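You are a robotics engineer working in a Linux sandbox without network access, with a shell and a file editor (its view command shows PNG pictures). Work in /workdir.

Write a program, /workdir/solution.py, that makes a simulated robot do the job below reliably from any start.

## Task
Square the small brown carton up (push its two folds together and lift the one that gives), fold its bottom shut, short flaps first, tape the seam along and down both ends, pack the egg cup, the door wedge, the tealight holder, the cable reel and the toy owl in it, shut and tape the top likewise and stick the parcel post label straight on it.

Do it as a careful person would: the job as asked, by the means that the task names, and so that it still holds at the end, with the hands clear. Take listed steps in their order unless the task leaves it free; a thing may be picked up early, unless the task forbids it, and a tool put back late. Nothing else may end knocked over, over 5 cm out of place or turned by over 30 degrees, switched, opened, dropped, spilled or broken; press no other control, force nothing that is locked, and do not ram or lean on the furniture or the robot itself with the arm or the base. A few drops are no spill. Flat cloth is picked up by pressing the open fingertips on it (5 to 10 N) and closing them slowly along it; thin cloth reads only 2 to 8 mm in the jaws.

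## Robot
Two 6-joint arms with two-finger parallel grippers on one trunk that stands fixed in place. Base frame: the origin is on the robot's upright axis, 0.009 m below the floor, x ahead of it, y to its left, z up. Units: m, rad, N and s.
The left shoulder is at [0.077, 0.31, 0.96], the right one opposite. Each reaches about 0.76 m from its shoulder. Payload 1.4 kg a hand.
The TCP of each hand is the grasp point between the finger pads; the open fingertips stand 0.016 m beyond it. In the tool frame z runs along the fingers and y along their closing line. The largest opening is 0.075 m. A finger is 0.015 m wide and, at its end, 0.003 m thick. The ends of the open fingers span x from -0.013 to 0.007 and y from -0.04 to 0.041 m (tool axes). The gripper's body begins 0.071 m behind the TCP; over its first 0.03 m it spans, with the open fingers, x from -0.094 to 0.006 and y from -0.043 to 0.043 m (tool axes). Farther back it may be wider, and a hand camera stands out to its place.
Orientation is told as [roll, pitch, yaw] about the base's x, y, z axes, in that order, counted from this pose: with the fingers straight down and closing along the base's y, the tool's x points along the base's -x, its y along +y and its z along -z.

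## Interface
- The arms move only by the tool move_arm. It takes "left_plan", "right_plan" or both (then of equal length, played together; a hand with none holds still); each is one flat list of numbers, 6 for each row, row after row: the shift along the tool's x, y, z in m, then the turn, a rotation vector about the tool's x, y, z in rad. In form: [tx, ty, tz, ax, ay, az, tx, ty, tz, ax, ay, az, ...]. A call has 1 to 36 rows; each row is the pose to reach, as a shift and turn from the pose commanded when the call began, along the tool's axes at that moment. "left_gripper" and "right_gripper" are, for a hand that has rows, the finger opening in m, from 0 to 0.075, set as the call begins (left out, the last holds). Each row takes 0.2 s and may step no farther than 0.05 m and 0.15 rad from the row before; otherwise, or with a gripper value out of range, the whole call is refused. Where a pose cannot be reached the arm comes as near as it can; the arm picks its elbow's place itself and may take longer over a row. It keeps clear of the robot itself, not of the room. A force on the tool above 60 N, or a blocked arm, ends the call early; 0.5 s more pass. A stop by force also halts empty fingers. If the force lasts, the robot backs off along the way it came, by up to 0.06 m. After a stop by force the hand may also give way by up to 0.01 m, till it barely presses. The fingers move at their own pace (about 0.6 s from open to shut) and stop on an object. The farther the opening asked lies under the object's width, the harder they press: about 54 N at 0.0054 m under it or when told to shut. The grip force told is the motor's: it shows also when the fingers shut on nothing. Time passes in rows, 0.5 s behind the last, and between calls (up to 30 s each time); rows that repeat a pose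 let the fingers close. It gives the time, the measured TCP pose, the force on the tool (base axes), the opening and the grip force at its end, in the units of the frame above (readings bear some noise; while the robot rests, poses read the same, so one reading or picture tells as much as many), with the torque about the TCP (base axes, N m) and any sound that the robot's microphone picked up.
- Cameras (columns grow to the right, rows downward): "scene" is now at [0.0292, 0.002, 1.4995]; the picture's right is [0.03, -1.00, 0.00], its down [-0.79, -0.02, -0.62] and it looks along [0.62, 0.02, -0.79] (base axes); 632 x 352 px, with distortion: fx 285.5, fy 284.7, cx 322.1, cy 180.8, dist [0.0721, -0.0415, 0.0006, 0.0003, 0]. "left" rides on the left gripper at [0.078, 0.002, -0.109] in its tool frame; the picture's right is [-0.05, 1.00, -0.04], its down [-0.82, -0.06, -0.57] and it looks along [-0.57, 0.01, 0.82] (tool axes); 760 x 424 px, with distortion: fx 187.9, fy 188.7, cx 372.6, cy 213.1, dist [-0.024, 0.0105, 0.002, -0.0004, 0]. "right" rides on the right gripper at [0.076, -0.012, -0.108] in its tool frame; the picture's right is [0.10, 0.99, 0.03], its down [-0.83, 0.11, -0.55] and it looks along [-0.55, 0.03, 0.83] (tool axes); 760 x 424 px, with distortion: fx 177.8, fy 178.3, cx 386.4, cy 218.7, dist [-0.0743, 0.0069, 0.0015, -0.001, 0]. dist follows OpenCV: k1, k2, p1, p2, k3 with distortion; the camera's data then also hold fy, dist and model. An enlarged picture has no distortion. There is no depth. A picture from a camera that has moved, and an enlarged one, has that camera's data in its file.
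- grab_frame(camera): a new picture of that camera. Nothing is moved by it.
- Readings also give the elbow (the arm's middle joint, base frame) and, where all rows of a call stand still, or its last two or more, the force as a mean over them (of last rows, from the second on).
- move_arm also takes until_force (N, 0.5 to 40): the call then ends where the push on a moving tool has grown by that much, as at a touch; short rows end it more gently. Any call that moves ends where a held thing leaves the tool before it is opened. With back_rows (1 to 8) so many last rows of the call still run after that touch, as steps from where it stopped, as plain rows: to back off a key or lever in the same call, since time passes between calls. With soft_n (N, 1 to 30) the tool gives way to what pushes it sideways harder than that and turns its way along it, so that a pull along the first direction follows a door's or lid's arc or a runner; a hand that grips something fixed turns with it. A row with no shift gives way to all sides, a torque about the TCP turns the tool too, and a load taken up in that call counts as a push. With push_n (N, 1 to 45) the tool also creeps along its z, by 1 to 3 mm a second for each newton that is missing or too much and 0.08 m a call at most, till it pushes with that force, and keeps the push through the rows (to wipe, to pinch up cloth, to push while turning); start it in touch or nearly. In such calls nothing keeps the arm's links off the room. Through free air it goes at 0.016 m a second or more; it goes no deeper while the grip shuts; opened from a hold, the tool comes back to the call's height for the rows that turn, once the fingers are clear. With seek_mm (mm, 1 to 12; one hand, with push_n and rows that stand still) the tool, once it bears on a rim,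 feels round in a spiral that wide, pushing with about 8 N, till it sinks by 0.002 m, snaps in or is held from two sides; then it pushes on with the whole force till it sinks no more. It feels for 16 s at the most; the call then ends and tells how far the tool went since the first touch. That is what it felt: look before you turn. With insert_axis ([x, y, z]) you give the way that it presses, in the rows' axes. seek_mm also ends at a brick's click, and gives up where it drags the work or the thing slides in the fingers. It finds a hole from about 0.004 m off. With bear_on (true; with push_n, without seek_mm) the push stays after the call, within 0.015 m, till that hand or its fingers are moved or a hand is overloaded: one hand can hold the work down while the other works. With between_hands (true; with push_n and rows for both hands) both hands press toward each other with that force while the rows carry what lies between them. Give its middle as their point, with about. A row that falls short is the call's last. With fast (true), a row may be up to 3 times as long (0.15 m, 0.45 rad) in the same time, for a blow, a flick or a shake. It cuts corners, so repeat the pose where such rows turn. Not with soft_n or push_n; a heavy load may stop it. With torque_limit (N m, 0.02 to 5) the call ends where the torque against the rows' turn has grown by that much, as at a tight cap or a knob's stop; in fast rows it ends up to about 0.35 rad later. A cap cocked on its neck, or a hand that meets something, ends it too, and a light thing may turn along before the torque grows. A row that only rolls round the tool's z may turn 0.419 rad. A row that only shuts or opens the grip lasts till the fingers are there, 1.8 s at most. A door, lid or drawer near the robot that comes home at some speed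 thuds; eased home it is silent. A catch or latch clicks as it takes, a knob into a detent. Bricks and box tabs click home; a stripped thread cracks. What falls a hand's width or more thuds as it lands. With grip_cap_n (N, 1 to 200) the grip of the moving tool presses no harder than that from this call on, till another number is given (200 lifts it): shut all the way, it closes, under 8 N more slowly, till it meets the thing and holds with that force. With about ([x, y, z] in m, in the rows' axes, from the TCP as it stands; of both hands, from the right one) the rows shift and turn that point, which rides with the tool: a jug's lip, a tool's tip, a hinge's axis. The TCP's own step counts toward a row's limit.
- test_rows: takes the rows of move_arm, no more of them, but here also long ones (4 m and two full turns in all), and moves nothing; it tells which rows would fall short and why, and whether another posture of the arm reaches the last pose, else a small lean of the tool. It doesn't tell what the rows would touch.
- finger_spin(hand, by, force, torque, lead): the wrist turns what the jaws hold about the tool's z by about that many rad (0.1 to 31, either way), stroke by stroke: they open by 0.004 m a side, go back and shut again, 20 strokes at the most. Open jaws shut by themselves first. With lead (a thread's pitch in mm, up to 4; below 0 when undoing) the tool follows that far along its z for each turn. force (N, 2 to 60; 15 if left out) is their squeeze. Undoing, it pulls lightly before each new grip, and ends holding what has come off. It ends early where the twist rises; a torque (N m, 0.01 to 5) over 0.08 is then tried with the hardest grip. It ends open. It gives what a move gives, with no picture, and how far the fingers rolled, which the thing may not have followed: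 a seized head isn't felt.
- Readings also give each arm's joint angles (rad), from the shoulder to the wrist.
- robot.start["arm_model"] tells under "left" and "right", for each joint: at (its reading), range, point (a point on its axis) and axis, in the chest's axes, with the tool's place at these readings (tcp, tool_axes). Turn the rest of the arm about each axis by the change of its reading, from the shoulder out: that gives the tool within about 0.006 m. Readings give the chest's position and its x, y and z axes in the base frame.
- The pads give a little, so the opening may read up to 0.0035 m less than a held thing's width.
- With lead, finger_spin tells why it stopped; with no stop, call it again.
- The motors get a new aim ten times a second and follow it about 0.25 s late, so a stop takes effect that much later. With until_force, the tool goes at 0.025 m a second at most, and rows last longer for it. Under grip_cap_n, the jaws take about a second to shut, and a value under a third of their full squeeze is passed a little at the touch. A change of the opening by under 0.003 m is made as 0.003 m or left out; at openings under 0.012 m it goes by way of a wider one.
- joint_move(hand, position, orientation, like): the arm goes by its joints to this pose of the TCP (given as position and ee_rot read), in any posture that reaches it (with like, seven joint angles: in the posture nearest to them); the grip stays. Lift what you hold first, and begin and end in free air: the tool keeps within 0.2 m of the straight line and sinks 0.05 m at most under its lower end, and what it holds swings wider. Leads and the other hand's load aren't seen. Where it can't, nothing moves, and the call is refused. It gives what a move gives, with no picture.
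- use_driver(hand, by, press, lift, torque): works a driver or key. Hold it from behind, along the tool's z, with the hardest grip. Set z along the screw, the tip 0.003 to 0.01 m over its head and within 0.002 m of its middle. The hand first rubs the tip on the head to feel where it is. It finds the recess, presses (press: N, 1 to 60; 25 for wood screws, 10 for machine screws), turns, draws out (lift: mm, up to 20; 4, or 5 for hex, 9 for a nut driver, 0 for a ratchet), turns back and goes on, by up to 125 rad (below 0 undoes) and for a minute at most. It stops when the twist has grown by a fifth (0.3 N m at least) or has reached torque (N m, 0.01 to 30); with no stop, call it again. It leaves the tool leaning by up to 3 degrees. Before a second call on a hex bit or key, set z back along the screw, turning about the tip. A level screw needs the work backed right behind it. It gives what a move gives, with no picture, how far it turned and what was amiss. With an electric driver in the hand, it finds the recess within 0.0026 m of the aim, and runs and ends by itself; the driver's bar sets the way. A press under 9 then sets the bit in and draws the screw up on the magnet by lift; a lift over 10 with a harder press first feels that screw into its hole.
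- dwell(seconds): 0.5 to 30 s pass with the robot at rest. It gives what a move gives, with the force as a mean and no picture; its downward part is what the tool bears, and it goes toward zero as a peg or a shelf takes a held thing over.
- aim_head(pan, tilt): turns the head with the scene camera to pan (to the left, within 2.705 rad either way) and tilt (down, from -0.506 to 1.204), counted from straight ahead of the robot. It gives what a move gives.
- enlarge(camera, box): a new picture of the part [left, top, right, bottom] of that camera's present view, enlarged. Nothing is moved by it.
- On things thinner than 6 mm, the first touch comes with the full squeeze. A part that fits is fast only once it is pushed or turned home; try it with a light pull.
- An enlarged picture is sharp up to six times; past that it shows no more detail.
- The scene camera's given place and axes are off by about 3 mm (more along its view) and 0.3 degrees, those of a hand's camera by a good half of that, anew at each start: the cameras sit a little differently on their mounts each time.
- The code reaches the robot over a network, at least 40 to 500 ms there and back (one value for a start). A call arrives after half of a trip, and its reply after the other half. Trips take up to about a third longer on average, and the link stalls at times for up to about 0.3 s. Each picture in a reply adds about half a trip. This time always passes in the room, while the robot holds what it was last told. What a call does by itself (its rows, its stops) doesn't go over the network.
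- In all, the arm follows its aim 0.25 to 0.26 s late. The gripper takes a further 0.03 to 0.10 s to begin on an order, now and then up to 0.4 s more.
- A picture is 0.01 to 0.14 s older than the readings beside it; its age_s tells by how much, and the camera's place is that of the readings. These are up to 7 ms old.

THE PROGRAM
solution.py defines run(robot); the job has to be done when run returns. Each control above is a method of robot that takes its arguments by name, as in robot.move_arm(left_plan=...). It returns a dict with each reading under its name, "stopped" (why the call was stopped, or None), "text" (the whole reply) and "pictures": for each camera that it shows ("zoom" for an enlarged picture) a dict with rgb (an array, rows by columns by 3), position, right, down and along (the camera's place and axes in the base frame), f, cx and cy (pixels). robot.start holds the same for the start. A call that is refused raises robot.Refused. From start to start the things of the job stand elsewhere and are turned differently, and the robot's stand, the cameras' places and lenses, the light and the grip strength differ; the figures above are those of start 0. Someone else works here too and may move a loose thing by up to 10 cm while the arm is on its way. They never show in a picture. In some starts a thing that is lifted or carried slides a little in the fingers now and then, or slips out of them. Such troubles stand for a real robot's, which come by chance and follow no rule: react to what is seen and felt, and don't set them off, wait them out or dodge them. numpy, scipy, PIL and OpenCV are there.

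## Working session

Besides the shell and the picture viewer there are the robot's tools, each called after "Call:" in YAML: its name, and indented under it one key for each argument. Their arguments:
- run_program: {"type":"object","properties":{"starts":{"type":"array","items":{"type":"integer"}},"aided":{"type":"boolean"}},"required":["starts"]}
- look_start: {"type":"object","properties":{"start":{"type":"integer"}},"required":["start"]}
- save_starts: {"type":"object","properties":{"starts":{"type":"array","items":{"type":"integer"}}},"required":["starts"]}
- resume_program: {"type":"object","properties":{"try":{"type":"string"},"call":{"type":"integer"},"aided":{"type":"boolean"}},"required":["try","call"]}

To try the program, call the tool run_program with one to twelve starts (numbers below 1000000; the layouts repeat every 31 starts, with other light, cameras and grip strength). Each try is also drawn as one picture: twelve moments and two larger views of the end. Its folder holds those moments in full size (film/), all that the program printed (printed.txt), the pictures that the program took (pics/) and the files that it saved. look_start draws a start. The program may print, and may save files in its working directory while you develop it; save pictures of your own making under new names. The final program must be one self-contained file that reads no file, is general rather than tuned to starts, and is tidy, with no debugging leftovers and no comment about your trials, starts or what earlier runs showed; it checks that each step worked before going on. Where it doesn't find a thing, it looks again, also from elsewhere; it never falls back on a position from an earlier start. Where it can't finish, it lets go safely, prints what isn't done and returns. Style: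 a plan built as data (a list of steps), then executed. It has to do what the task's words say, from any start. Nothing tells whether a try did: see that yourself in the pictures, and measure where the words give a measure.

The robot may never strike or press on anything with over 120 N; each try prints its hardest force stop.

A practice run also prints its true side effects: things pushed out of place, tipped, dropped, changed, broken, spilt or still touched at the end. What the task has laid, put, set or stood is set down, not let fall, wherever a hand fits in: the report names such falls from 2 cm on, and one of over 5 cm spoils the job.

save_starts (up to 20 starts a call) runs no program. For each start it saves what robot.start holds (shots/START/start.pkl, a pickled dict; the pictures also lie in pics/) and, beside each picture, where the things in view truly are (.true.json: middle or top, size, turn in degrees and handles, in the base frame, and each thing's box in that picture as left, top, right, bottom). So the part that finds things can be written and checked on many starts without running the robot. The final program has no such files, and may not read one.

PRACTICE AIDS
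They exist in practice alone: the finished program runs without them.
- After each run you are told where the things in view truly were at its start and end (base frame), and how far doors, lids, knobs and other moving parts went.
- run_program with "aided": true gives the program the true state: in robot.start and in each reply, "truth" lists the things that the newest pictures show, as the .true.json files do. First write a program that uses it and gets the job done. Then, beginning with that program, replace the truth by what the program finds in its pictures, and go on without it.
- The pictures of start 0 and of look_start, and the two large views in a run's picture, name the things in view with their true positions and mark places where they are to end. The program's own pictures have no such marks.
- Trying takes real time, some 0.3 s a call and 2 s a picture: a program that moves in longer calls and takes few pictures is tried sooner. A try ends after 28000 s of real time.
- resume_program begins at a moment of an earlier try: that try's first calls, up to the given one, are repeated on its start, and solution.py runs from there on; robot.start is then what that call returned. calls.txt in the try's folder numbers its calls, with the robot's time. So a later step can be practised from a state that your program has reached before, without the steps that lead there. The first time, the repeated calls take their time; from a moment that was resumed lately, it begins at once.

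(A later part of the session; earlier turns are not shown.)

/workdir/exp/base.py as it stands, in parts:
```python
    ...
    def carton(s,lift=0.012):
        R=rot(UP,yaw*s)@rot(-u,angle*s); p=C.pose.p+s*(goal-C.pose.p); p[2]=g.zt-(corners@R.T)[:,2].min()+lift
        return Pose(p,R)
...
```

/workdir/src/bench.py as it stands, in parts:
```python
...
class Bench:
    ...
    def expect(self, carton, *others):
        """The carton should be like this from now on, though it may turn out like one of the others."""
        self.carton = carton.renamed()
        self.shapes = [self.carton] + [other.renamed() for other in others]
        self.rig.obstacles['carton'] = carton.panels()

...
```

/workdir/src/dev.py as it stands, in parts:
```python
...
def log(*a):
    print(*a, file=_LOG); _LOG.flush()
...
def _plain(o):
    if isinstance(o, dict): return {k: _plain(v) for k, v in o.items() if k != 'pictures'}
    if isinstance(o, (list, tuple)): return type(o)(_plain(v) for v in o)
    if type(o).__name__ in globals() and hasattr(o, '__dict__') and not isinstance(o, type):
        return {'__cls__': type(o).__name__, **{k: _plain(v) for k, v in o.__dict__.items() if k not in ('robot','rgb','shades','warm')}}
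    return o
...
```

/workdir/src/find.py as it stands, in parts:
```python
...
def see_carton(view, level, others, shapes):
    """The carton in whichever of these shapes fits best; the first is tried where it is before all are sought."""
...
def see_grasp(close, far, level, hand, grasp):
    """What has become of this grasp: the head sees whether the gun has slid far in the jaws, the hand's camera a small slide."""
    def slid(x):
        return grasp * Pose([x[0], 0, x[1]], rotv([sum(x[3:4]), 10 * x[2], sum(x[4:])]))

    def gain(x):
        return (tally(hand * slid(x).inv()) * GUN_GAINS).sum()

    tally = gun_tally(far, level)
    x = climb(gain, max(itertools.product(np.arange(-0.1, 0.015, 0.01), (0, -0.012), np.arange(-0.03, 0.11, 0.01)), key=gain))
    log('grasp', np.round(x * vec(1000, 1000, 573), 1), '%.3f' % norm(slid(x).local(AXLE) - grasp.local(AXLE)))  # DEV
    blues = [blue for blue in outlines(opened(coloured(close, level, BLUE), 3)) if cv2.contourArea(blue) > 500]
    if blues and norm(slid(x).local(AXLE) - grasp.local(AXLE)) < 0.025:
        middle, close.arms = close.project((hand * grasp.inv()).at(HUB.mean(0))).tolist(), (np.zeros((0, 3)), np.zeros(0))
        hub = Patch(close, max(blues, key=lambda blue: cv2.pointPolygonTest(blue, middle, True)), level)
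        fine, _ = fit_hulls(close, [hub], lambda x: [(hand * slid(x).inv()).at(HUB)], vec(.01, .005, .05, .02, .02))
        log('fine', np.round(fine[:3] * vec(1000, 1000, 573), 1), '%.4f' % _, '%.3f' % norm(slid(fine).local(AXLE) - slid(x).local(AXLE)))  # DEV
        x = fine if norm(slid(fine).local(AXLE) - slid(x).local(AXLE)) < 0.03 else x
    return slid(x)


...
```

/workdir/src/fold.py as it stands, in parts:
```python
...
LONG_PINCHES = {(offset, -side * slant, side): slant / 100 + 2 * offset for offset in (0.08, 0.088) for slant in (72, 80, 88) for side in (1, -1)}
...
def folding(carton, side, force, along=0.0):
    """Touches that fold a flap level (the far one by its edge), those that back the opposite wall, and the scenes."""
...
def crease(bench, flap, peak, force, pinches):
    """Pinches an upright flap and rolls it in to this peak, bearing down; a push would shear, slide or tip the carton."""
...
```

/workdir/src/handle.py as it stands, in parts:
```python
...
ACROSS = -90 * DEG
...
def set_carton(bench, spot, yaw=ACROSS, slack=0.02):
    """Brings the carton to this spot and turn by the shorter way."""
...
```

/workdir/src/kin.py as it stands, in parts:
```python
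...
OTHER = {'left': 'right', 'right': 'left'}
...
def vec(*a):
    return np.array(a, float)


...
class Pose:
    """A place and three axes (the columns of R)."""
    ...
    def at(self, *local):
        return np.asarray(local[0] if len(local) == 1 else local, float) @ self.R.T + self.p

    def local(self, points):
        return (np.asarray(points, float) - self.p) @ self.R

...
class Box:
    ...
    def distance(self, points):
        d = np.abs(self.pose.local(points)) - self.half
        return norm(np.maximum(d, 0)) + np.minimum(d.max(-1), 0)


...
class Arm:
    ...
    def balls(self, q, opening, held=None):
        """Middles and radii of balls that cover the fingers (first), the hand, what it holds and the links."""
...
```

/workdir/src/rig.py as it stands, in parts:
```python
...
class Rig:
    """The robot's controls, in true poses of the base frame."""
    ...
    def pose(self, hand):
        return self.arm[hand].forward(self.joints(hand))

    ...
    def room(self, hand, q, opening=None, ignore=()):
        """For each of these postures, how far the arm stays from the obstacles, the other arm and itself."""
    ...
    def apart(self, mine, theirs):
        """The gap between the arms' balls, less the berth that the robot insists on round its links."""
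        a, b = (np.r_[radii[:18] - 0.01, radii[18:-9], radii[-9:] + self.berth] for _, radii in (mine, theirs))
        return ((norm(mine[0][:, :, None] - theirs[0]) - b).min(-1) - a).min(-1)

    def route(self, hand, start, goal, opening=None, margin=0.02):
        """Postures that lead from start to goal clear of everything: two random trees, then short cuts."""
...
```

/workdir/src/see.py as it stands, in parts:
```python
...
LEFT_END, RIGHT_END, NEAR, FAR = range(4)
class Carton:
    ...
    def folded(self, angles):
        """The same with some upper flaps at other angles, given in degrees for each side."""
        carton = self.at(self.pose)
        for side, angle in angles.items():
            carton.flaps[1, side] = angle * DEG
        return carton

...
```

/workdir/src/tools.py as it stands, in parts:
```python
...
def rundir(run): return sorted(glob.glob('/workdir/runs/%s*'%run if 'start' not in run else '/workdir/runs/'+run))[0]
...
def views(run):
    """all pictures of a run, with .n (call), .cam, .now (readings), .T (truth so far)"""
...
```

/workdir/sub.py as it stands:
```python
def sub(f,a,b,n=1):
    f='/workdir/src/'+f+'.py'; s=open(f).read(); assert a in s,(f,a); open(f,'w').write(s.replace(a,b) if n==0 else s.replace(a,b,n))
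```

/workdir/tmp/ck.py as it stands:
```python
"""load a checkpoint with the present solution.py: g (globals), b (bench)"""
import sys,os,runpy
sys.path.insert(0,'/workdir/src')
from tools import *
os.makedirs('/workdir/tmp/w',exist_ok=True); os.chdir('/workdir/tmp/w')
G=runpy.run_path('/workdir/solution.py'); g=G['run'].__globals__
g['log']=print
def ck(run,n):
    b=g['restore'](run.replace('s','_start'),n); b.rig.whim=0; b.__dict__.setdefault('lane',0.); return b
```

```bash
cd /workdir && cat > tmp/e.py <<'E'
from sub import sub
sub('find','''    for box in boxes:
        corners = np.clip(16 *''','''    for box in (box for box in boxes if view.pose.local(box.corners())[:, 2].min() > 0):
        corners = np.clip(16 *''')
sub('dev',"b.__dict__.setdefault('lane',0.0)","b.__dict__.setdefault('lane',0.0); b.__dict__.setdefault('alarm',Pose(np.zeros(3)))")
E
PYTHONPATH=. python3 tmp/e.py && ./mk FAILS=18 && cat > tmp/t1.py <<'E'
from ck import *
def conv(v):
    w=object.__new__(g['View']); w.__dict__.update(v.__dict__); w.pose=g['Pose'](v.pose.p,v.pose.R); return w
vs={v.n:v for v in views('072_start1023')}
b=ck('072s1023',600); c=b.carton; b.expect(c.at(g['Pose']([.470,-.174,c.pose.p[2]],c.pose.R)))
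b.see_carton(conv(vs[601]))
for run in range(1012,1024):
    R='072_start%d'%run; vs={v.n:v for v in views(R)}
    L=open(rundir(R)+'/log.txt').read().split('\n'); n=0
    for i,l in enumerate(L):
        if l.startswith('#'): n=int(l.split()[0][1:])
        if l.startswith('grasp'):
            b=ck('072s%d'%run,n); rig=b.rig; close,far=conv(vs[n-1]),conv(vs[n]); close.pose=rig.pose('right')*rig.lens['right']*g['Pose'](close.mount.p,close.mount.R)
            out=[]; g['log']=lambda *a: out.extend(a)
            g['see_grasp'](close,far,b.level,rig.pose('right'),g['TAPING']); print(run,n,L[i+1][:40],'->',*out)
E
cd tmp && time python3 t1.py
```

```text
carton [ 0.4707 -0.1734  0.8   ] yaw -94.8 corner 86.8 [90. 90. 90. 90. -2.  1. -0. -1.] share 0.83 cover 0.99 off [ 1.  1. -0.]
1012 237 fine [-1.4  0.2  1.4] 0.0001 -> grasp [-2.9  3.2  1.2] 0.003 fine [-1.4  0.2  1.4] 0.0001 0.005
1012 307 fine [0.9 0.  2.9] 0.0001 -> grasp [-1.6 -0.4  1.6] 0.003 fine [0.9 0.  2.9] 0.0001 0.004
1012 659 fine [0.  0.1 1.5] 0.0001 -> grasp [-1.5  0.8  0.4] 0.002 fine [0.  0.1 1.5] 0.0001 0.004
1012 743 fine [0.8 0.1 2.5] 0.0001 -> grasp [-2.8 -1.2  0.8] 0.004 fine [0.8 0.1 2.5] 0.0001 0.005
1013 233 fine [-1.2  0.1 -2.7] 0.0100 -> grasp [-0.8  9.4  0.8] 0.008 fine [-1.2  0.1 -2.7] 0.0100 0.004
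1013 304 fine [-2.8  0.2 -3.4] 0.0100 -> grasp [-2.2 11.4  1.3] 0.010 fine [-2.8  0.2 -3.4] 0.0100 0.004
1013 649 fine [-3.3  0.4 -3.7] 0.0100 -> grasp [-2.9 10.   0.9] 0.009 fine [-3.3  0.4 -3.7] 0.0100 0.003
1013 733 fine [-2.8  0.2 -3. ] 0.0100 -> grasp [-2.  10.   1.1] 0.009 fine [-2.8  0.2 -3. ] 0.0100 0.004
1014 255 fine [ 3.2 -0.4  2.5] 0.0000 -> grasp [-0.2  1.2  1.7] 0.001 fine [ 3.2 -0.4  2.5] 0.0000 0.005
1014 333 fine [ 3.5 -0.3  1.2] 0.0000 -> grasp [-0.6  2.8  1.6] 0.001 fine [ 3.5 -0.3  1.2] 0.0000 0.005
1015 259 fine [-1.6 -0.1  2.5] 0.0001 -> grasp [-6.1 -1.4  0.9] 0.007 fine [-1.6 -0.1  2.5] 0.0001 0.005
1015 346 fine [ 1.2 -0.3  3.9] 0.0001 -> grasp [-3.7 -2.2  0.6] 0.005 fine [ 1.2 -0.3  3.9] 0.0001 0.006
1015 743 fine [-1.1 -0.   6.3] 0.0001 -> grasp [-5.6 -1.4  4.6] 0.010 fine [-1.1 -0.   6.3] 0.0001 0.005
1015 825 fine [-0.3 -0.1  2.9] 0.0001 -> grasp [-4.7 -1.9  0.8] 0.006 fine [-0.3 -0.1  2.9] 0.0001 0.005
1016 214 fine [-1.   0.1  0.7] 0.0100 -> grasp [-4.5 -8.3 -2.1] 0.007 fine [-1.   0.1  0.7] 0.0100 0.006
1016 285 fine [-2.3  0.1 -0. ] 0.0100 -> grasp [-5.2 -2.6 -0.1] 0.006 fine [-2.3  0.1 -0. ] 0.0100 0.004
1016 604 fine [-2.3  0.  -0. ] 0.0101 -> grasp [-7.6 -4.9 -1.3] 0.008 fine [-2.3  0.  -0. ] 0.0101 0.006
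1016 682 fine [86.9 -3.  26.3] 0.0009 -> grasp [-11.3  -2.3   0.8] 0.012 fine [-4.2  0.3  3.7] 0.0100 0.008
1017 223 fine [-2.5 -0.4  5.3] 0.0001 -> grasp [-8.6  3.   4.1] 0.009 fine [-2.5 -0.4  5.3] 0.0001 0.008
1017 369 fine [-0.  -0.4  1.7] 0.0001 -> grasp [-5.4  4.9  1.9] 0.006 fine [-0.  -0.4  1.7] 0.0001 0.007
1017 799 fine [-5.3  0.1  6.4] 0.0000 -> grasp [-9.   4.   6.1] 0.011 fine [-5.3  0.1  6.4] 0.0000 0.005
1018 233 fine [ 2.7 -1.1  3.8] 0.0001 -> grasp [ 0.4 -9.   0.1] 0.009 fine [ 2.7 -1.1  3.8] 0.0001 0.004
1018 305 fine [ 0.6 -0.7  2.8] 0.0001 -> grasp [-0.8 -7.  -0. ] 0.007 fine [ 0.6 -0.7  2.8] 0.0001 0.003
1019 234 fine [ 2.3 -0.8  4.5] 0.0001 -> grasp [-2.3 -4.   1.6] 0.007 fine [ 2.3 -0.8  4.5] 0.0001 0.005
1019 304 fine [ 1.7 -0.6  5.7] 0.0001 -> grasp [-2.6 -2.3  4.4] 0.009 fine [ 1.7 -0.6  5.7] 0.0001 0.004
1019 705 fine [ 0.6 -0.5  2.6] 0.0001 -> grasp [-3.5 -3.7  0.3] 0.005 fine [ 0.6 -0.5  2.6] 0.0001 0.004
1019 789 fine [-0.  -0.3  2.8] 0.0000 -> grasp [-4.1 -3.1  1. ] 0.006 fine [-0.  -0.3  2.8] 0.0000 0.004
1020 207 fine [ 0.5 -0.7  3.2] 0.0001 -> grasp [ 1.9 -1.2  1.2] 0.003 fine [ 0.5 -0.7  3.2] 0.0001 0.003
1020 282 fine [-1.  -0.4  2. ] 0.0000 -> grasp [ 0.6 -0.1  0.4] 0.001 fine [-1.  -0.4  2. ] 0.0000 0.003
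1020 630 fine [ 1.7 -0.6  1.9] 0.0001 -> grasp [ 3.1 -2.   0.3] 0.004 fine [ 1.7 -0.6  1.9] 0.0001 0.002
1020 699 fine [ 0.  -0.8  3.9] 0.0001 -> grasp [-1.2 -3.8  0.8] 0.005 fine [ 0.  -0.8  3.9] 0.0001 0.003
1021 238 fine [-0.6  0.2 -1. ] 0.0000 -> grasp [ 3.8 -0.5  0.2] 0.004 fine [-0.6  0.2 -1. ] 0.0000 0.005
1021 307 fine [-0.7  0.2  0.2] 0.0001 -> grasp [ 3.8 -1.4  0.7] 0.005 fine [-0.7  0.2  0.2] 0.0001 0.005
1022 226 fine [-1.2 -0.4  1. ] 0.0100 -> grasp [-2.2 -0.4  0.9] 0.003 fine [-1.2 -0.4  1. ] 0.0100 0.001
1022 339 fine [-2.7 -0.3  1.1] 0.0101 -> grasp [-3.   0.5  1.2] 0.003 fine [-2.7 -0.3  1.1] 0.0101 0.001
1022 693 fine [-2.2 -0.4  2.9] 0.0001 -> grasp [-3.8 -5.4  0.5] 0.007 fine [-2.2 -0.4  2.9] 0.0001 0.002
1022 779 fine [-2.7 -0.4  1.4] 0.0101 -> grasp [-5.  -4.3 -0.2] 0.006 fine [-2.7 -0.4  1.4] 0.0101 0.003
1023 259 fine [-1.8 -0.2  1.5] 0.0001 -> grasp [-5.5  0.9  1.8] 0.006 fine [-1.8 -0.2  1.5] 0.0001 0.004
1023 331 fine [-2.4 -0.4  2.1] 0.0001 -> grasp [-6.6 -1.4  1.5] 0.008 fine [-2.4 -0.4  2.1] 0.0001 0.004
real	0m39.873s
user	0m44.897s
sys	0m1.227s
```

```bash
cd /workdir && sed -i 's/slid(x).local(AXLE)) < 0.03 else x/slid(x).local(AXLE)) < 0.02 else x/' src/find.py && ./mk FAILS=18 && time CL=3 LIM=7 timeout 570 ./dry 0 5 9 14 19 22 24 25 26 29
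```

```text
0 sim 2254 s, cpu 49 s 
  gun_place r [0.48, -0.58, -98.0] 8.08 [0.9 0.9 0.3 1. ] 
  fold the short bottom: steer 8.8 l 0,0,0,2,2,14,38 r 1,0,0,0,1,4,10
5 sim 2257 s, cpu 49 s 
  fold the short bottom: steer 7.2 l 0,0,0,1,2,6,19 r 1,0,0,0,1,1,10
9 sim 2284 s, cpu 126 s 
  fold the short bottom: steer 8.8 l 0,0,0,1,2,19,40 r 2,0,0,0,1,2,2 
  fold the long bottom: steer 13.3 l 2,2,2,2,2,2,2,1,1,1,1,1,1,2 r 1,1,1,2,1,0,0,0,0,0,0,0,0,0 
  fold the long top: steer 14.7 l 5,5,5,5,5,5,5,1,1,1,1,1,1,2 r 1,1,1,2,1,0,0,0,0,0,0,0,0,0 
  fold the long top: XXXXX the left arm finds no free way call 477 
  fold the long top: steer 16.2 l 5,5,5,5,5,6,5,1,1,1,1,1,1,2 r 2,1,2,2,2,1,2,1,1,1,1,2,1,1 
  fold the long top: XXXXX the left arm finds no free way call 484
14 sim 2151 s, cpu 49 s 
  fold the short bottom: steer 7.5 l 0,0,0,1,2,5,37 r 1,0,0,0,1,2,2
19 sim 2232 s, cpu 46 s 
  fold the short bottom: steer 8.8 l 0,0,0,2,2,14,38 r 1,0,0,0,1,4,10
22 sim 2050 s, cpu 61 s 
  turn the carton end: XXXXX the left arm finds no free way call 504
24
25 sim 2195 s, cpu 45 s 
  fold the short bottom: steer 8.7 l 0,0,0,2,2,14,38 r 1,0,0,0,1,4,10
26 sim 2180 s, cpu 45 s 
  fold the short bottom: steer 8.9 l 0,0,0,1,2,15,38 r 1,0,1,0,1,4,11
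29 sim 2064 s, cpu 71 s 
  fold the long top: steer 9.4 l 7,7,7,7,7,7,7,1,1,1,1,1,1,1 r 3,3,3,4,0,0,0,0,0,0,0,0,0,0 
  turn the carton end: XXXXX the left arm finds no free way call 508 
  turn the carton end: XXXXX the left arm finds no free way call 509
real	5m23.568s
user	9m15.844s
sys	0m25.492s
```

```bash
cd /workdir && grep -n "'stand': \[" old/final_071.py; for s in 22 29 9; do echo "== $s"; grep -a -B14 'no free way' tmp/fake$s/log.txt | grep -av '^carton\|enlarge' | cut -c1-150 | head -16; done; cat tmp/pr.py | head -50
```

```text
318:        self.obstacles = {'stand': [Box(Pose([0.045, 0, 0.6]), (0.122, 0.45, 0.295)),
== 22
     r [0.3667 -0.3187 0.8109 | 36.9 55.4 -67.2] F[0.2, -1.9, -0.1] w0.0000
#500 move_arm t=1776.3 
     l [0.4595 -0.0993 0.8084 | -76.0 -21.9 -8.9] F[-0.6, 1.8, 0.2] w0.0000
     r [0.2779 -0.2792 0.8109 | 36.9 55.4 -67.2] F[0.2, -1.9, -0.1] w0.0000
#501 move_arm t=1778.0 
     l [0.4781 -0.0826 0.8084 | -76.0 -21.9 -8.9] F[-0.6, 1.8, 0.2] w0.0000
     r [0.2593 -0.2959 0.8109 | 36.9 55.4 -67.2] F[0.2, -1.9, -0.1] w0.0000
#502 move_arm t=1785.9 
     l [0.1000 0.5200 1.0000 | 0.0 0.0 74.5] F[-0.6, 1.8, 0.2] w0.0000
#503 move_arm t=1787.0 
     l [0.1000 0.5200 1.0000 | 0.0 0.0 74.5] F[-0.6, 1.8, 0.2] w0.0000
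#504 move_arm t=1791.5 
     r [0.1000 -0.5200 1.0000 | 0.0 0.0 -74.5] F[0.2, -1.9, -0.1] w0.0000
steer 1.1 l 1,0,0,0,0,1,2 r 1,1,0,0,0,1,1
XXXXX the left arm finds no free way call 504
== 29
     r [0.3517 -0.3487 0.8218 | 36.9 55.4 -67.2] F[0.4, -0.1, 0.0] w0.0000
#504 move_arm t=1775.1 
     l [0.4445 -0.1293 0.8193 | -76.0 -21.9 -8.9] F[0.1, -0.1, 0.0] w0.0000
     r [0.2629 -0.3092 0.8218 | 36.9 55.4 -67.2] F[0.4, -0.1, 0.0] w0.0000
#505 move_arm t=1776.8 
     l [0.4631 -0.1126 0.8193 | -76.0 -21.9 -8.9] F[0.1, -0.1, 0.0] w0.0000
     r [0.2443 -0.3259 0.8218 | 36.9 55.4 -67.2] F[0.4, -0.1, 0.0] w0.0000
#506 move_arm t=1784.7 
     l [0.1000 0.5200 1.0000 | 0.0 0.0 74.5] F[0.1, -0.1, 0.0] w0.0000
#507 move_arm t=1785.8 
     l [0.1000 0.5200 1.0000 | 0.0 0.0 74.5] F[0.1, -0.1, 0.0] w0.0000
#508 move_arm t=1790.9 
     r [0.1000 -0.5200 1.0000 | 0.0 0.0 -74.5] F[0.4, -0.1, 0.0] w0.0000
steer 1.1 l 1,0,0,0,0,1,2 r 1,1,0,0,0,1,1
XXXXX the left arm finds no free way call 508
>>  [-0.  0.  0.] [ 0. -0.  0.] [0.419, -0.26, 0.733] -90.0 0 bbf:0? btf:0? bw:178? fbf:0? ftf:0? lbf:0? ltf:0? lw:2?
== 9
     l [0.1000 0.5200 1.0000 | 0.0 0.0 74.5] F[-0.2, 1.0, 1.1] w0.0500
#472 move_arm t=1681.5 
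     l [0.1000 0.5200 1.0000 | 0.0 0.0 74.5] F[-0.2, 1.0, 1.1] w0.0500
steer 14.7 l 5,5,5,5,5,5,5,1,1,1,1,1,1,2 r 1,1,1,2,1,0,0,0,0,0,0,0,0,0
#473 move_arm t=1689.4 {'left_gripper': 0.0}
     l [0.2528 -0.2820 0.8350 | 36.9 -55.4 -97.2] F[-0.2, 1.0, 1.1] w0.0000
#474 move_arm t=1691.7 
     l [0.2528 -0.2820 0.8350 | 36.9 -55.4 -97.2] F[-0.2, 1.0, 1.1] w0.0000
#475 move_arm t=1699.6 
     l [0.1000 0.5200 1.0000 | 0.0 0.0 74.5] F[-0.2, 1.0, 1.1] w0.0000
#476 move_arm t=1702.3 
     l [0.1000 0.5200 1.0000 | 0.0 0.0 74.5] F[-0.2, 1.0, 1.1] w0.0000
#477 move_arm t=1709.0 {'right_gripper': 0.0}
     r [0.4679 -0.3137 0.9393 | -15.0 -32.0 62.8] F[0.2, -0.7, 1.0] w0.0000
XXXXX the left arm finds no free way call 477
--
import sys,re,glob,collections; sys.path.insert(0,'/workdir/src')
from tools import *
D=pickle.load(open(glob.glob('/workdir/runs/073_start22/**/probe.pkl',recursive=True)[0],'rb'))
B=[];F=[];C=collections.Counter()
for h,w,line,t in D:
    line=np.array(line); m=re.search(r'row (\d+): ([^;]*)',t)
    C[re.sub(r'\d','',m.group(2)) if m else t[:40]]+=1
    if m and 'body' in m.group(2):
        k=int(m.group(1))-1; B.append((h,w,(line[k]+line[k-1])/2))
    elif 'every row' in t: F.append((h,w,line[-1]))
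if __name__=='__main__':
    print(C); print([t for *_,t in D if 'body' in t][0][:400])
    stand=[Box(Pose([0.045, 0, 0.6]), (0.122, 0.45, 0.295)),Box(Pose([-0.04, 0, 1.2]), (0.05, 0.05, 0.4))]
    rows=[]
    for h,w,q in B:
        m,r=Arm(h).balls(q,w)
        d=np.min([b.distance(m) for b in stand],0)-r; d[-9:-7]=9
        own=norm(m[:32,None]-m[None,-9:-4])-r[:32,None]-r[-9:-4]
        i,j=np.unravel_index(own.argmin(),own.shape)
        rows.append((min(d.min(),own[31].min()+.02),h[0],round(w,2),d.argmin(),round(d.min(),3),np.round(m[d.argmin()],2),(int(i),int(j)),round(own.min(),3),np.round(m[i],2)))
    rows.sort(key=lambda r:-r[0])
    print(np.round(np.percentile([r[0] for r in rows],[0,10,25,50,75,90,100]),3))
    for r in rows[:60:3]: print(*r[1:])
```

```bash
cd /workdir && cat > exp/noway.py <<'E'
_route=Rig.route
def _r(self,hand,start,goal,opening=None,margin=0.02):
    try: return _route(self,hand,start,goal,opening,margin)
    except NoWay:
        ends=np.array([start,goal]); names=list(self.obstacles)
        log('NOWAY',hand,np.round(ends,2).tolist(),'room',self.room(hand,ends,opening),'berth',self.berth)
        m,r=self.balls(hand,ends,opening)
        for n in names:
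            d=np.min([b.distance(m) for b in self.obstacles[n]],0)-r; d[:,-9:-7]=9
            if d.min()<.03: log('NOWAY  ',n,d.min(1),d.argmin(1))
        log('NOWAY   arm',self.apart((m,r),self.balls(OTHER[hand])))
        pickle.dump((_plain(self),hand,start,goal,opening),open('noway_%d.pkl'%self.n,'wb'))
        raise
Rig.route=_r
E
./mk FAILS=3 EXTRA=exp/noway.py && CL=3 LIM=9 timeout 570 ./dry 9 22 29; grep -ah NOWAY tmp/fake{9,22,29}/log.txt | cut -c1-200
```

```text
9 sim 2284 s, cpu 126 s 
  fold the long bottom: steer 13.3 l 2,2,2,2,2,2,2,1,1,1,1,1,1,2 r 1,1,1,2,1,0,0,0,0,0,0,0,0,0 
  fold the long top: steer 14.7 l 5,5,5,5,5,5,5,1,1,1,1,1,1,2 r 1,1,1,2,1,0,0,0,0,0,0,0,0,0 
  fold the long top: XXXXX the left arm finds no free way call 477 
  fold the long top: steer 16.2 l 5,5,5,5,5,6,5,1,1,1,1,1,1,2 r 2,1,2,2,2,1,2,1,1,1,1,2,1,1 
  fold the long top: XXXXX the left arm finds no free way call 484 
  fold the long top: steer 17.6 l 7,5,5,7,5,5,6,1,2,2,2,2,2,2 r 3,2,1,2,3,2,1,1,0,1,1,2,1,1
22 sim 2050 s, cpu 61 s 
  turn the carton end: XXXXX the left arm finds no free way call 504
29 sim 2064 s, cpu 73 s 
  fold the long top: steer 9.4 l 7,7,7,7,7,7,7,1,1,1,1,1,1,1 r 3,3,3,4,0,0,0,0,0,0,0,0,0,0 
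  turn the carton end: XXXXX the left arm finds no free way call 508 
  turn the carton end: XXXXX the left arm finds no free way call 509
NOWAY right [[-1.38, -0.02, 1.76, 1.4, 0.0, 0.08], [0.02, 0.07, 1.72, 0.75, 0.11, 0.94]] room [0.0303 0.0051] berth 0.025
NOWAY   carton [0.2285 0.0205] [0 1]
NOWAY   arm [0.0303 0.0051]
NOWAY right [[-1.38, -0.02, 1.76, 1.4, -0.0, 0.08], [-0.1, 0.19, 1.84, 0.63, 0.39, 1.03]] room [0.028  0.0077] berth 0.025
NOWAY   carton [0.2606 0.0218] [0 1]
NOWAY   arm [0.028  0.0077]
NOWAY left [[1.38, -0.02, 1.76, 1.4, 0.0, -0.08], [-1.36, 0.89, 1.53, -0.34, 0.36, -0.2]] room [0.0493 0.0024] berth 0.025
NOWAY   stand [0.1383 0.0024] [ 9 21]
NOWAY   carton [0.5391 0.0203] [34  0]
NOWAY   arm [0.4562 0.0077]
NOWAY right [[-1.38, -0.02, 1.76, 1.4, -0.0, 0.08], [-0.1, 0.19, 1.84, 0.63, 0.39, 1.03]] room [0.028  0.0077] berth 0.025
NOWAY   carton [0.2606 0.0218] [0 1]
NOWAY   arm [0.028  0.0077]
NOWAY left [[1.38, -0.02, 1.76, 1.4, -0.0, -0.08], [-1.36, 0.89, 1.53, -0.34, 0.36, -0.2]] room [0.0493 0.0024] berth 0.025
NOWAY   stand [0.1383 0.0024] [ 9 21]
NOWAY   carton [0.5391 0.0203] [34  0]
NOWAY   arm [0.4562 0.0077]
NOWAY right [[-1.38, -0.02, 1.76, 1.4, 0.0, 0.08], [-0.13, 0.24, 1.77, 0.66, 0.41, 0.66]] room [0.028 0.008] berth 0.025
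NOWAY   carton [0.2606 0.0236] [0 1]
NOWAY   arm [0.028 0.008]
NOWAY left [[1.38, -0.02, 1.76, 1.4, 0.0, -0.08], [-0.79, 0.81, 2.34, -1.31, -0.57, 0.64]] room [0.0493 0.0179] berth 0.025
NOWAY   stand [0.1109 0.0179] [ 9 31]
NOWAY   table [0.2841 0.0208] [ 9 31]
NOWAY   carton [0.5222 0.0215] [34  0]
NOWAY   arm [0.4609 0.2721]
NOWAY left [[1.38, -0.02, 1.76, 1.4, 0.0, -0.08], [-0.88, 0.78, 2.3, -1.26, -0.48, 0.66]] room [0.0493 0.0029] berth 0.025
NOWAY   stand [0.1109 0.0029] [ 9 31]
NOWAY   carton [0.5292 0.0215] [34  0]
NOWAY   arm [0.4609 0.2396]
NOWAY left [[1.38, -0.02, 1.76, 1.4, 0.0, -0.08], [-0.88, 0.78, 2.3, -1.26, -0.48, 0.66]] room [0.0493 0.0029] berth 0.025
NOWAY   stand [0.1109 0.0029] [ 9 31]
NOWAY   carton [0.5292 0.0215] [34  0]
NOWAY   arm [0.4609 0.2396]
```

```bash
cd /workdir && cat > tmp/e.py <<'E'
from sub import sub
sub('fold','def folding(carton, side, force, along=0.0):','def folding(carton, side, force, along):')
sub('fold','0.035, -along / 3)))','0.035, -along - 0.02)))')
sub('fold','''    drawn, backed, before = folding(carton, FAR, 6.3, -0.03)
    pushed, backs, after = folding(carton.folded({FAR: 90}), NEAR, 5.5, -0.01)
''','''    leftward = np.clip(-0.2 - carton.pose.p[1], 0, 0.05)
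    drawn, backed, before = folding(carton, FAR, 6.3, leftward - 0.03)
    pushed, backs, after = folding(carton.folded({FAR: 90}), NEAR, 5.5, -leftward - 0.01)
''')
sub('fold','''    set_carton(bench, bench.spot, ACROSS, 0.035)
    crease(bench, NEAR, 66, 9, LONG_PINCHES)
''','''    set_carton(bench, bench.spot, ACROSS, 0.035)
    crease(bench, NEAR, 66, 9, LONG_PINCHES)
    set_carton(bench, vec(max(bench.spot[0], 0.405), bench.spot[1]), ACROSS, 0.04)
''')
sub('rig','''        """Postures that lead from start to goal clear of everything: two random trees, then short cuts."""
        ends = np.array([start, goal])
        at_ends = np.minimum(self.room(hand, ends, opening) - 0.002, margin)
        weights = vec(1, 1, 1, 0.6, 0.6, 0.4)
''','''        """Postures that lead from start to goal clear of everything: two random trees, then short cuts.

        The leeway lets it pass closer to the robot's own parts, which the robot guards anyway."""
        def room(q):
            gap = self.room(hand, q, opening)
            return np.minimum(gap + leeway, self.room(hand, q, opening, ('stand', 'arm'))) if leeway else gap

        ends, margin, weights = np.array([start, goal]), 0.02, vec(1, 1, 1, 0.6, 0.6, 0.4)
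        at_ends = np.minimum(self.room(hand, ends, opening) - 0.002, margin)
''')
sub('rig','def route(self, hand, start, goal, opening=None, margin=0.02):','def route(self, hand, start, goal, opening, leeway=0.0):')
sub('rig','return np.all(self.room(hand, q, opening) >= np.minimum(need, margin))','return np.all(room(q) >= np.minimum(need, margin))')
sub('rig','(self.room(hand, q, opening) > min(at_ends[end], 0.008))','(room(q) > min(at_ends[end], 0.008))')
sub('rig','range(0 if way else 2400)','range(0 if way else 1600)')
sub('rig','''        if way is None:
            raise NoWay''','''        if way is None and not leeway:
            return self.route(hand, start, goal, opening, 0.018)
        if way is None:
            raise NoWay''')
E
PYTHONPATH=. python3 tmp/e.py && sed -i 's/opening=None,margin=0.02/opening=None,margin=0.0/' exp/noway.py && ./mk FAILS=3 EXTRA=exp/noway.py && CL=3 LIM=5 timeout 570 ./dry 9 22 29 14 | grep -v "short"; grep -ah NOWAY tmp/fake{9,22,29}/log.txt | cut -c1-200
```

```text
9 sim 2170 s, cpu 45 s 
  fold the long bottom: steer 5.1 l 2,2,2,2,2,2,2,1,1,1,1,1,1,2 r 1,1,1,1,1,1,1,0,0,0,0,0,0,0 
  fold the long top: steer 6.1 l 4,4,4,4,4,4,4,1,1,1,1,1,1,1 r 1,1,1,1,1,0,0,0,0,0,0,0,0,0 
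  label plan ((4.96), 'right', (1, -20), 36, (32, 180, -1, 0))
22 sim 2058 s, cpu 51 s 
  fold the long top: steer 5.4 l 5,5,5,5,5,5,5,1,1,1,1,1,1,1 r 0,0,0,1,1,0,0,0,0,0,0,0,0,0
29 sim 2138 s, cpu 50 s 
14 sim 2146 s, cpu 45 s 
```

```bash
cd /workdir && cat > tmp/e.py <<'E'
from sub import sub
sub('fold','''    set_carton(bench, bench.spot, ACROSS, 0.035)
    crease(bench, NEAR, 66, 9, LONG_PINCHES)
    set_carton(bench, vec(max(bench.spot[0], 0.405), bench.spot[1]), ACROSS, 0.04)
''','''    set_carton(bench, vec(max(bench.spot[0], 0.405), bench.spot[1]), ACROSS, 0.035)
    crease(bench, NEAR, 66, 9, LONG_PINCHES)
''')
E
PYTHONPATH=. python3 tmp/e.py && ./mk FAILS=18 && CL=3 LIM=9 timeout 570 ./dry 1 3 7 23 25 6; ls runs | grep 053 | head -40 | tr '\n' ' '; grep -n "free_spot(vec(0.39" src/bench.py
```

```text
1
3
7 sim 2107 s, cpu 49 s 
  label plan ((3.55), 'left', (-1, -20), 36, (22, 0, -1, 0))
23 sim 2230 s, cpu 50 s 
  label plan ((4.45), 'right', (1, 0), 12, (32, 180, -1, 0))
25
6
053_start10 053_start14 053_start15 053_start18 053_start19 053_start2 053_start20 053_start23 053_start24 053_start26 053_start30 053_start7 183:    bench.spot = bench.free_spot(vec(0.39, -0.19), 0.165, max(0.105, bench.table.local((0.388, -0.22, 0))[0]), ('carton', 'tape gun'))
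```

Call:
run_program:
  starts: [1024,1025,1026,1027,1028,1029,1030,1032,1037,1045,1048,1052]
  aided: true

```text
start 1024: the program ran to its end; ended at 2213 s after 750 calls; force stops 0; side effects: none; picture: runs/074_start1024/film.png
truly, at the start (base frame, m): small brown carton middle [0.458, -0.255, 0.74], turned -80.0 degrees; egg cup middle [0.513, 0.153, 0.764], turned 84.0 degrees; small brown carton inside top [0.414, -0.263, 0.817], turned -80.0 degrees; door wedge middle [0.48, -0.01, 0.759], turned -159.0 degrees; tealight holder middle [0.507, 0.082, 0.758], turned -23.0 degrees; cable reel middle [0.441, 0.051, 0.755], turned 36.0 degrees; toy owl middle [0.43, 0.13, 0.763], turned 103.0 degrees; parcel post label middle [0.761, -0.164, 0.813], turned -97.0 degrees; small brown carton left bottom flap middle [0.368, -0.235, 0.746], turned to 0.0 degrees (shut 90.0, open 0.0); small brown carton front bottom flap middle [0.37, -0.27, 0.74], turned to 0.0 degrees (shut 90.0, open 0.0); small brown carton left wall middle [0.452, -0.221, 0.746], turned to 2.0 degrees (shut 90.0, open 0.0); small brown carton left top flap middle [0.536, -0.206, 0.746], turned to 0.0 degrees (shut 90.0, open 0.0); small brown carton back bottom flap middle [0.396, -0.418, 0.749], turned to 0.0 degrees (shut 90.0, open 0.0); small brown carton front top flap middle [0.545, -0.24, 0.74], turned to 0.0 degrees (shut 90.0, open 0.0); small brown carton back wall middle [0.484, -0.403, 0.749], turned to 178.0 degrees (shut 90.0, open 0.0); small brown carton back top flap middle [0.571, -0.388, 0.749], turned to 0.0 degrees (shut 90.0, open 0.0)
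truly, at the end (base frame, m): small brown carton middle [0.314, -0.349, 0.791], turned 98.0 degrees; egg cup middle [0.389, -0.332, 0.764], turned -97.0 degrees; small brown carton inside top [0.39, -0.339, 0.746], turned 98.0 degrees; door wedge middle [0.436, -0.388, 0.762], turned 98.0 degrees; tealight holder middle [0.368, -0.284, 0.762], turned -4.0 degrees; cable reel middle [0.376, -0.376, 0.758], turned -95.0 degrees; parcel post label middle [0.761, -0.164, 0.813], turned -97.0 degrees; small brown carton front top flap middle [0.314, -0.349, 0.879], turned to 0.0 degrees (shut 90.0, open 0.0); small brown carton left top flap middle [0.406, -0.451, 0.876], turned to -0.4 degrees (shut 90.0, open 0.0); small brown carton left wall middle [0.406, -0.451, 0.791], turned to 91.1 degrees (shut 90.0, open 0.0); small brown carton left bottom flap middle [0.401, -0.413, 0.744], turned to 90.0 degrees (shut 90.0, open 0.0); small brown carton right top flap middle [0.374, -0.229, 0.876], turned to -0.6 degrees (shut 90.0, open 0.0); small brown carton back top flap middle [0.471, -0.331, 0.879], turned to -6.4 degrees (shut 90.0, open 0.0); small brown carton right wall middle [0.375, -0.23, 0.791], turned to 91.1 degrees (shut 90.0, open 0.0); blue tape gun middle [0.433, -0.693, 0.767], turned -106.0 degrees; small brown carton right bottom flap middle [0.379, -0.268, 0.744], turned to 90.0 degrees (shut 90.0, open 0.0)
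truly, parts that move: small brown carton left bottom flap turns from 90 (shut) to 0 (open) degrees: 0 at the start, 0 to 151.5 on the way, 90 at the end; small brown carton front bottom flap turns from 90 (shut) to 0 (open) degrees: 0 at the start, -0.7 to 90.4 on the way, 90.3 at the end; small brown carton left wall turns from 90 (shut) to 0 (open) degrees: 2 at the start, 2 to 135 on the way, 91.1 at the end; small brown carton left top flap turns from 90 (shut) to 0 (open) degrees: 0 at the start, -0.4 to 1.1 on the way, -0.4 at the end; small brown carton back bottom flap turns from 90 (shut) to 0 (open) degrees: 0 at the start, -16.4 to 90.5 on the way, 90.3 at the end; small brown carton front top flap turns from 90 (shut) to 0 (open) degrees: 0 at the start, -1.2 to 1.5 on the way, 0 at the end; small brown carton back wall turns from 90 (shut) to 0 (open) degrees: 178 at the start, 45 to 178 on the way, 88.9 at the end; small brown carton back top flap turns from 90 (shut) to 0 (open) degrees: 0 at the start, -23 to 1.8 on the way, -6.4 at the end
pack the door wedge: the move was stopped: stopped in row 12 (left hand): the held thing left the tool; the commanded pose is now the measured one
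pack the door wedge: the door wedge has slipped out of the hand
pack the toy owl: the move was stopped: stopped in row 8 (right hand): the held thing left the tool; the commanded pose is now the measured one
pack the toy owl: the toy owl is not to be seen
pack the toy owl: the toy owl is not to be seen
pack the toy owl: the toy owl is not to be seen
pack the toy owl: the toy owl is not to be seen
pack the toy owl: the toy owl is not to be seen
pack the toy owl: the toy owl is not to be seen
pack the toy owl: the toy owl is not to be seen
pack the toy owl: the toy owl is not to be seen
pack the toy owl: the toy owl is not to be seen
Not done: pack the toy owl; fold the short top flaps; fold the long top flaps; tape the top seam from one end; turn the carton end for end; tape the top seam from the other end; stick the label on; put the tape gun back.

start 1025: the program ran to its end; ended at 2478 s after 826 calls; force stops 0; side effects: none; picture: runs/074_start1025/film.png
truly, at the start (base frame, m): small brown carton middle [0.43, -0.085, 0.739], turned -68.0 degrees; egg cup middle [0.382, 0.135, 0.763], turned -155.0 degrees; small brown carton inside top [0.388, -0.102, 0.815], turned -68.0 degrees; door wedge middle [0.436, 0.265, 0.758], turned -69.0 degrees; tealight holder middle [0.434, 0.175, 0.757], turned -117.0 degrees; cable reel middle [0.381, 0.214, 0.753], turned -17.0 degrees; toy owl middle [0.312, 0.195, 0.761], turned -76.0 degrees; parcel post label middle [0.653, -0.005, 0.812], turned -61.0 degrees; small brown carton left bottom flap middle [0.338, -0.084, 0.745], turned to 0.0 degrees (shut 90.0, open 0.0); small brown carton front bottom flap middle [0.347, -0.118, 0.739], turned to 0.0 degrees (shut 90.0, open 0.0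); small brown carton left wall middle [0.416, -0.052, 0.745], turned to 2.0 degrees (shut 90.0, open 0.0); small brown carton back bottom flap middle [0.404, -0.257, 0.748], turned to 0.0 degrees (shut 90.0, open 0.0); small brown carton back wall middle [0.486, -0.223, 0.748], turned to 178.0 degrees (shut 90.0, open 0.0); small brown carton left top flap middle [0.495, -0.02, 0.745], turned to 0.0 degrees (shut 90.0, open 0.0); small brown carton front top flap middle [0.512, -0.051, 0.739], turned to 0.0 degrees (shut 90.0, open 0.0); small brown carton back top flap middle [0.569, -0.19, 0.748], turned to 0.0 degrees (shut 90.0, open 0.0)
truly, at the end (base frame, m): small brown carton middle [0.478, -0.188, 0.789], turned -87.0 degrees; small brown carton inside top [0.401, -0.192, 0.745], turned -87.0 degrees; toy owl middle [0.37, -0.246, 0.764], turned -144.0 degrees; parcel post label middle [0.368, -0.191, 0.842], turned 4.0 degrees; small brown carton right wall middle [0.407, -0.304, 0.789], turned to 89.7 degrees (shut 90.0, open 0.0); small brown carton right top flap middle [0.405, -0.266, 0.836], turned to 90.0 degrees (shut 90.0, open 0.0); small brown carton back wall middle [0.324, -0.197, 0.789], turned to 90.3 degrees (shut 90.0, open 0.0); small brown carton back top flap middle [0.362, -0.195, 0.84], turned to 90.3 degrees (shut 90.0, open 0.0)
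truly, parts that move: small brown carton left bottom flap turns from 90 (shut) to 0 (open) degrees: 0 at the start, -0.3 to 153.4 on the way, 89.7 at the end; small brown carton front bottom flap turns from 90 (shut) to 0 (open) degrees: 0 at the start, -1.2 to 90.7 on the way, 90 at the end; small brown carton left wall turns from 90 (shut) to 0 (open) degrees: 2 at the start, 2 to 135 on the way, 89.7 at the end; small brown carton back bottom flap turns from 90 (shut) to 0 (open) degrees: 0 at the start, -15.3 to 90.7 on the way, 90 at the end; small brown carton back wall turns from 90 (shut) to 0 (open) degrees: 178 at the start, 45 to 178 on the way, 90.3 at the end; small brown carton left top flap turns from 90 (shut) to 0 (open) degrees: 0 at the start, 0 to 145.2 on the way, 90 at the end; small brown carton front top flap turns from 90 (shut) to 0 (open) degrees: 0 at the start, -1.4 to 90.3 on the way, 90.2 at the end; small brown carton back top flap turns from 90 (shut) to 0 (open) degrees: 0 at the start, -13.5 to 90.4 on the way, 90.3 at the end
pack the door wedge: the move was stopped: stopped in row 5 (left hand): the held thing left the tool; the commanded pose is now the measured one
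The parcel is packed, taped and labelled.

start 1026: the program ran to its end; ended at 2443 s after 815 calls; force stops 0; side effects: none; picture: runs/074_start1026/film.png
truly, at the start (base frame, m): small brown carton middle [0.396, -0.068, 0.746], turned -95.0 degrees; egg cup middle [0.378, 0.333, 0.771], turned 122.0 degrees; small brown carton inside top [0.352, -0.065, 0.823], turned -95.0 degrees; door wedge middle [0.343, 0.177, 0.764], turned 136.0 degrees; tealight holder middle [0.402, 0.225, 0.765], turned -14.0 degrees; cable reel middle [0.331, 0.258, 0.762], turned -177.0 degrees; toy owl middle [0.461, 0.284, 0.767], turned 38.0 degrees; parcel post label middle [0.613, 0.117, 0.82], turned -82.0 degrees; small brown carton left bottom flap middle [0.315, -0.026, 0.753], turned to 0.0 degrees (shut 90.0, open 0.0); order tray middle [0.384, 0.242, 0.752], turned -39.0 degrees; small brown carton front bottom flap middle [0.308, -0.061, 0.746], turned to 0.0 degrees (shut 90.0, open 0.0); small brown carton left wall middle [0.399, -0.033, 0.753], turned to 2.0 degrees (shut 90.0, open 0.0); small brown carton back bottom flap middle [0.295, -0.21, 0.756], turned to 0.0 degrees (shut 90.0, open 0.0); small brown carton back wall middle [0.383, -0.218, 0.756], turned to 178.0 degrees (shut 90.0, open 0.0); small brown carton left top flap middle [0.484, -0.041, 0.753], turned to 0.0 degrees (shut 90.0, open 0.0); small brown carton front top flap middle [0.485, -0.076, 0.746], turned to 0.0 degrees (shut 90.0, open 0.0)
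truly, at the end (base frame, m): small brown carton middle [0.487, -0.18, 0.797], turned -90.0 degrees; toy owl middle [0.375, -0.225, 0.771], turned -140.0 degrees; parcel post label middle [0.374, -0.174, 0.85], turned -1.0 degrees; small brown carton right wall middle [0.411, -0.292, 0.797], turned to 90.0 degrees (shut 90.0, open 0.0); small brown carton right top flap middle [0.411, -0.254, 0.844], turned to 90.0 degrees (shut 90.0, open 0.0)
truly, parts that move: small brown carton left bottom flap turns from 90 (shut) to 0 (open) degrees: 0 at the start, 0 to 154.3 on the way, 89.7 at the end; small brown carton front bottom flap turns from 90 (shut) to 0 (open) degrees: 0 at the start, -2.2 to 90.4 on the way, 90 at the end; small brown carton left wall turns from 90 (shut) to 0 (open) degrees: 2 at the start, 2 to 135 on the way, 90.1 at the end; small brown carton back bottom flap turns from 90 (shut) to 0 (open) degrees: 0 at the start, -17.1 to 90.5 on the way, 90 at the end; small brown carton back wall turns from 90 (shut) to 0 (open) degrees: 178 at the start, 45 to 178 on the way, 90 at the end; small brown carton left top flap turns from 90 (shut) to 0 (open) degrees: 0 at the start, -0.6 to 138.7 on the way, 90 at the end; small brown carton front top flap turns from 90 (shut) to 0 (open) degrees: 0 at the start, -0.5 to 90.3 on the way, 90.2 at the end; small brown carton back top flap turns from 90 (shut) to 0 (open) degrees: 0 at the start, -16.1 to 90.4 on the way, 90.3 at the end
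The parcel is packed, taped and labelled.

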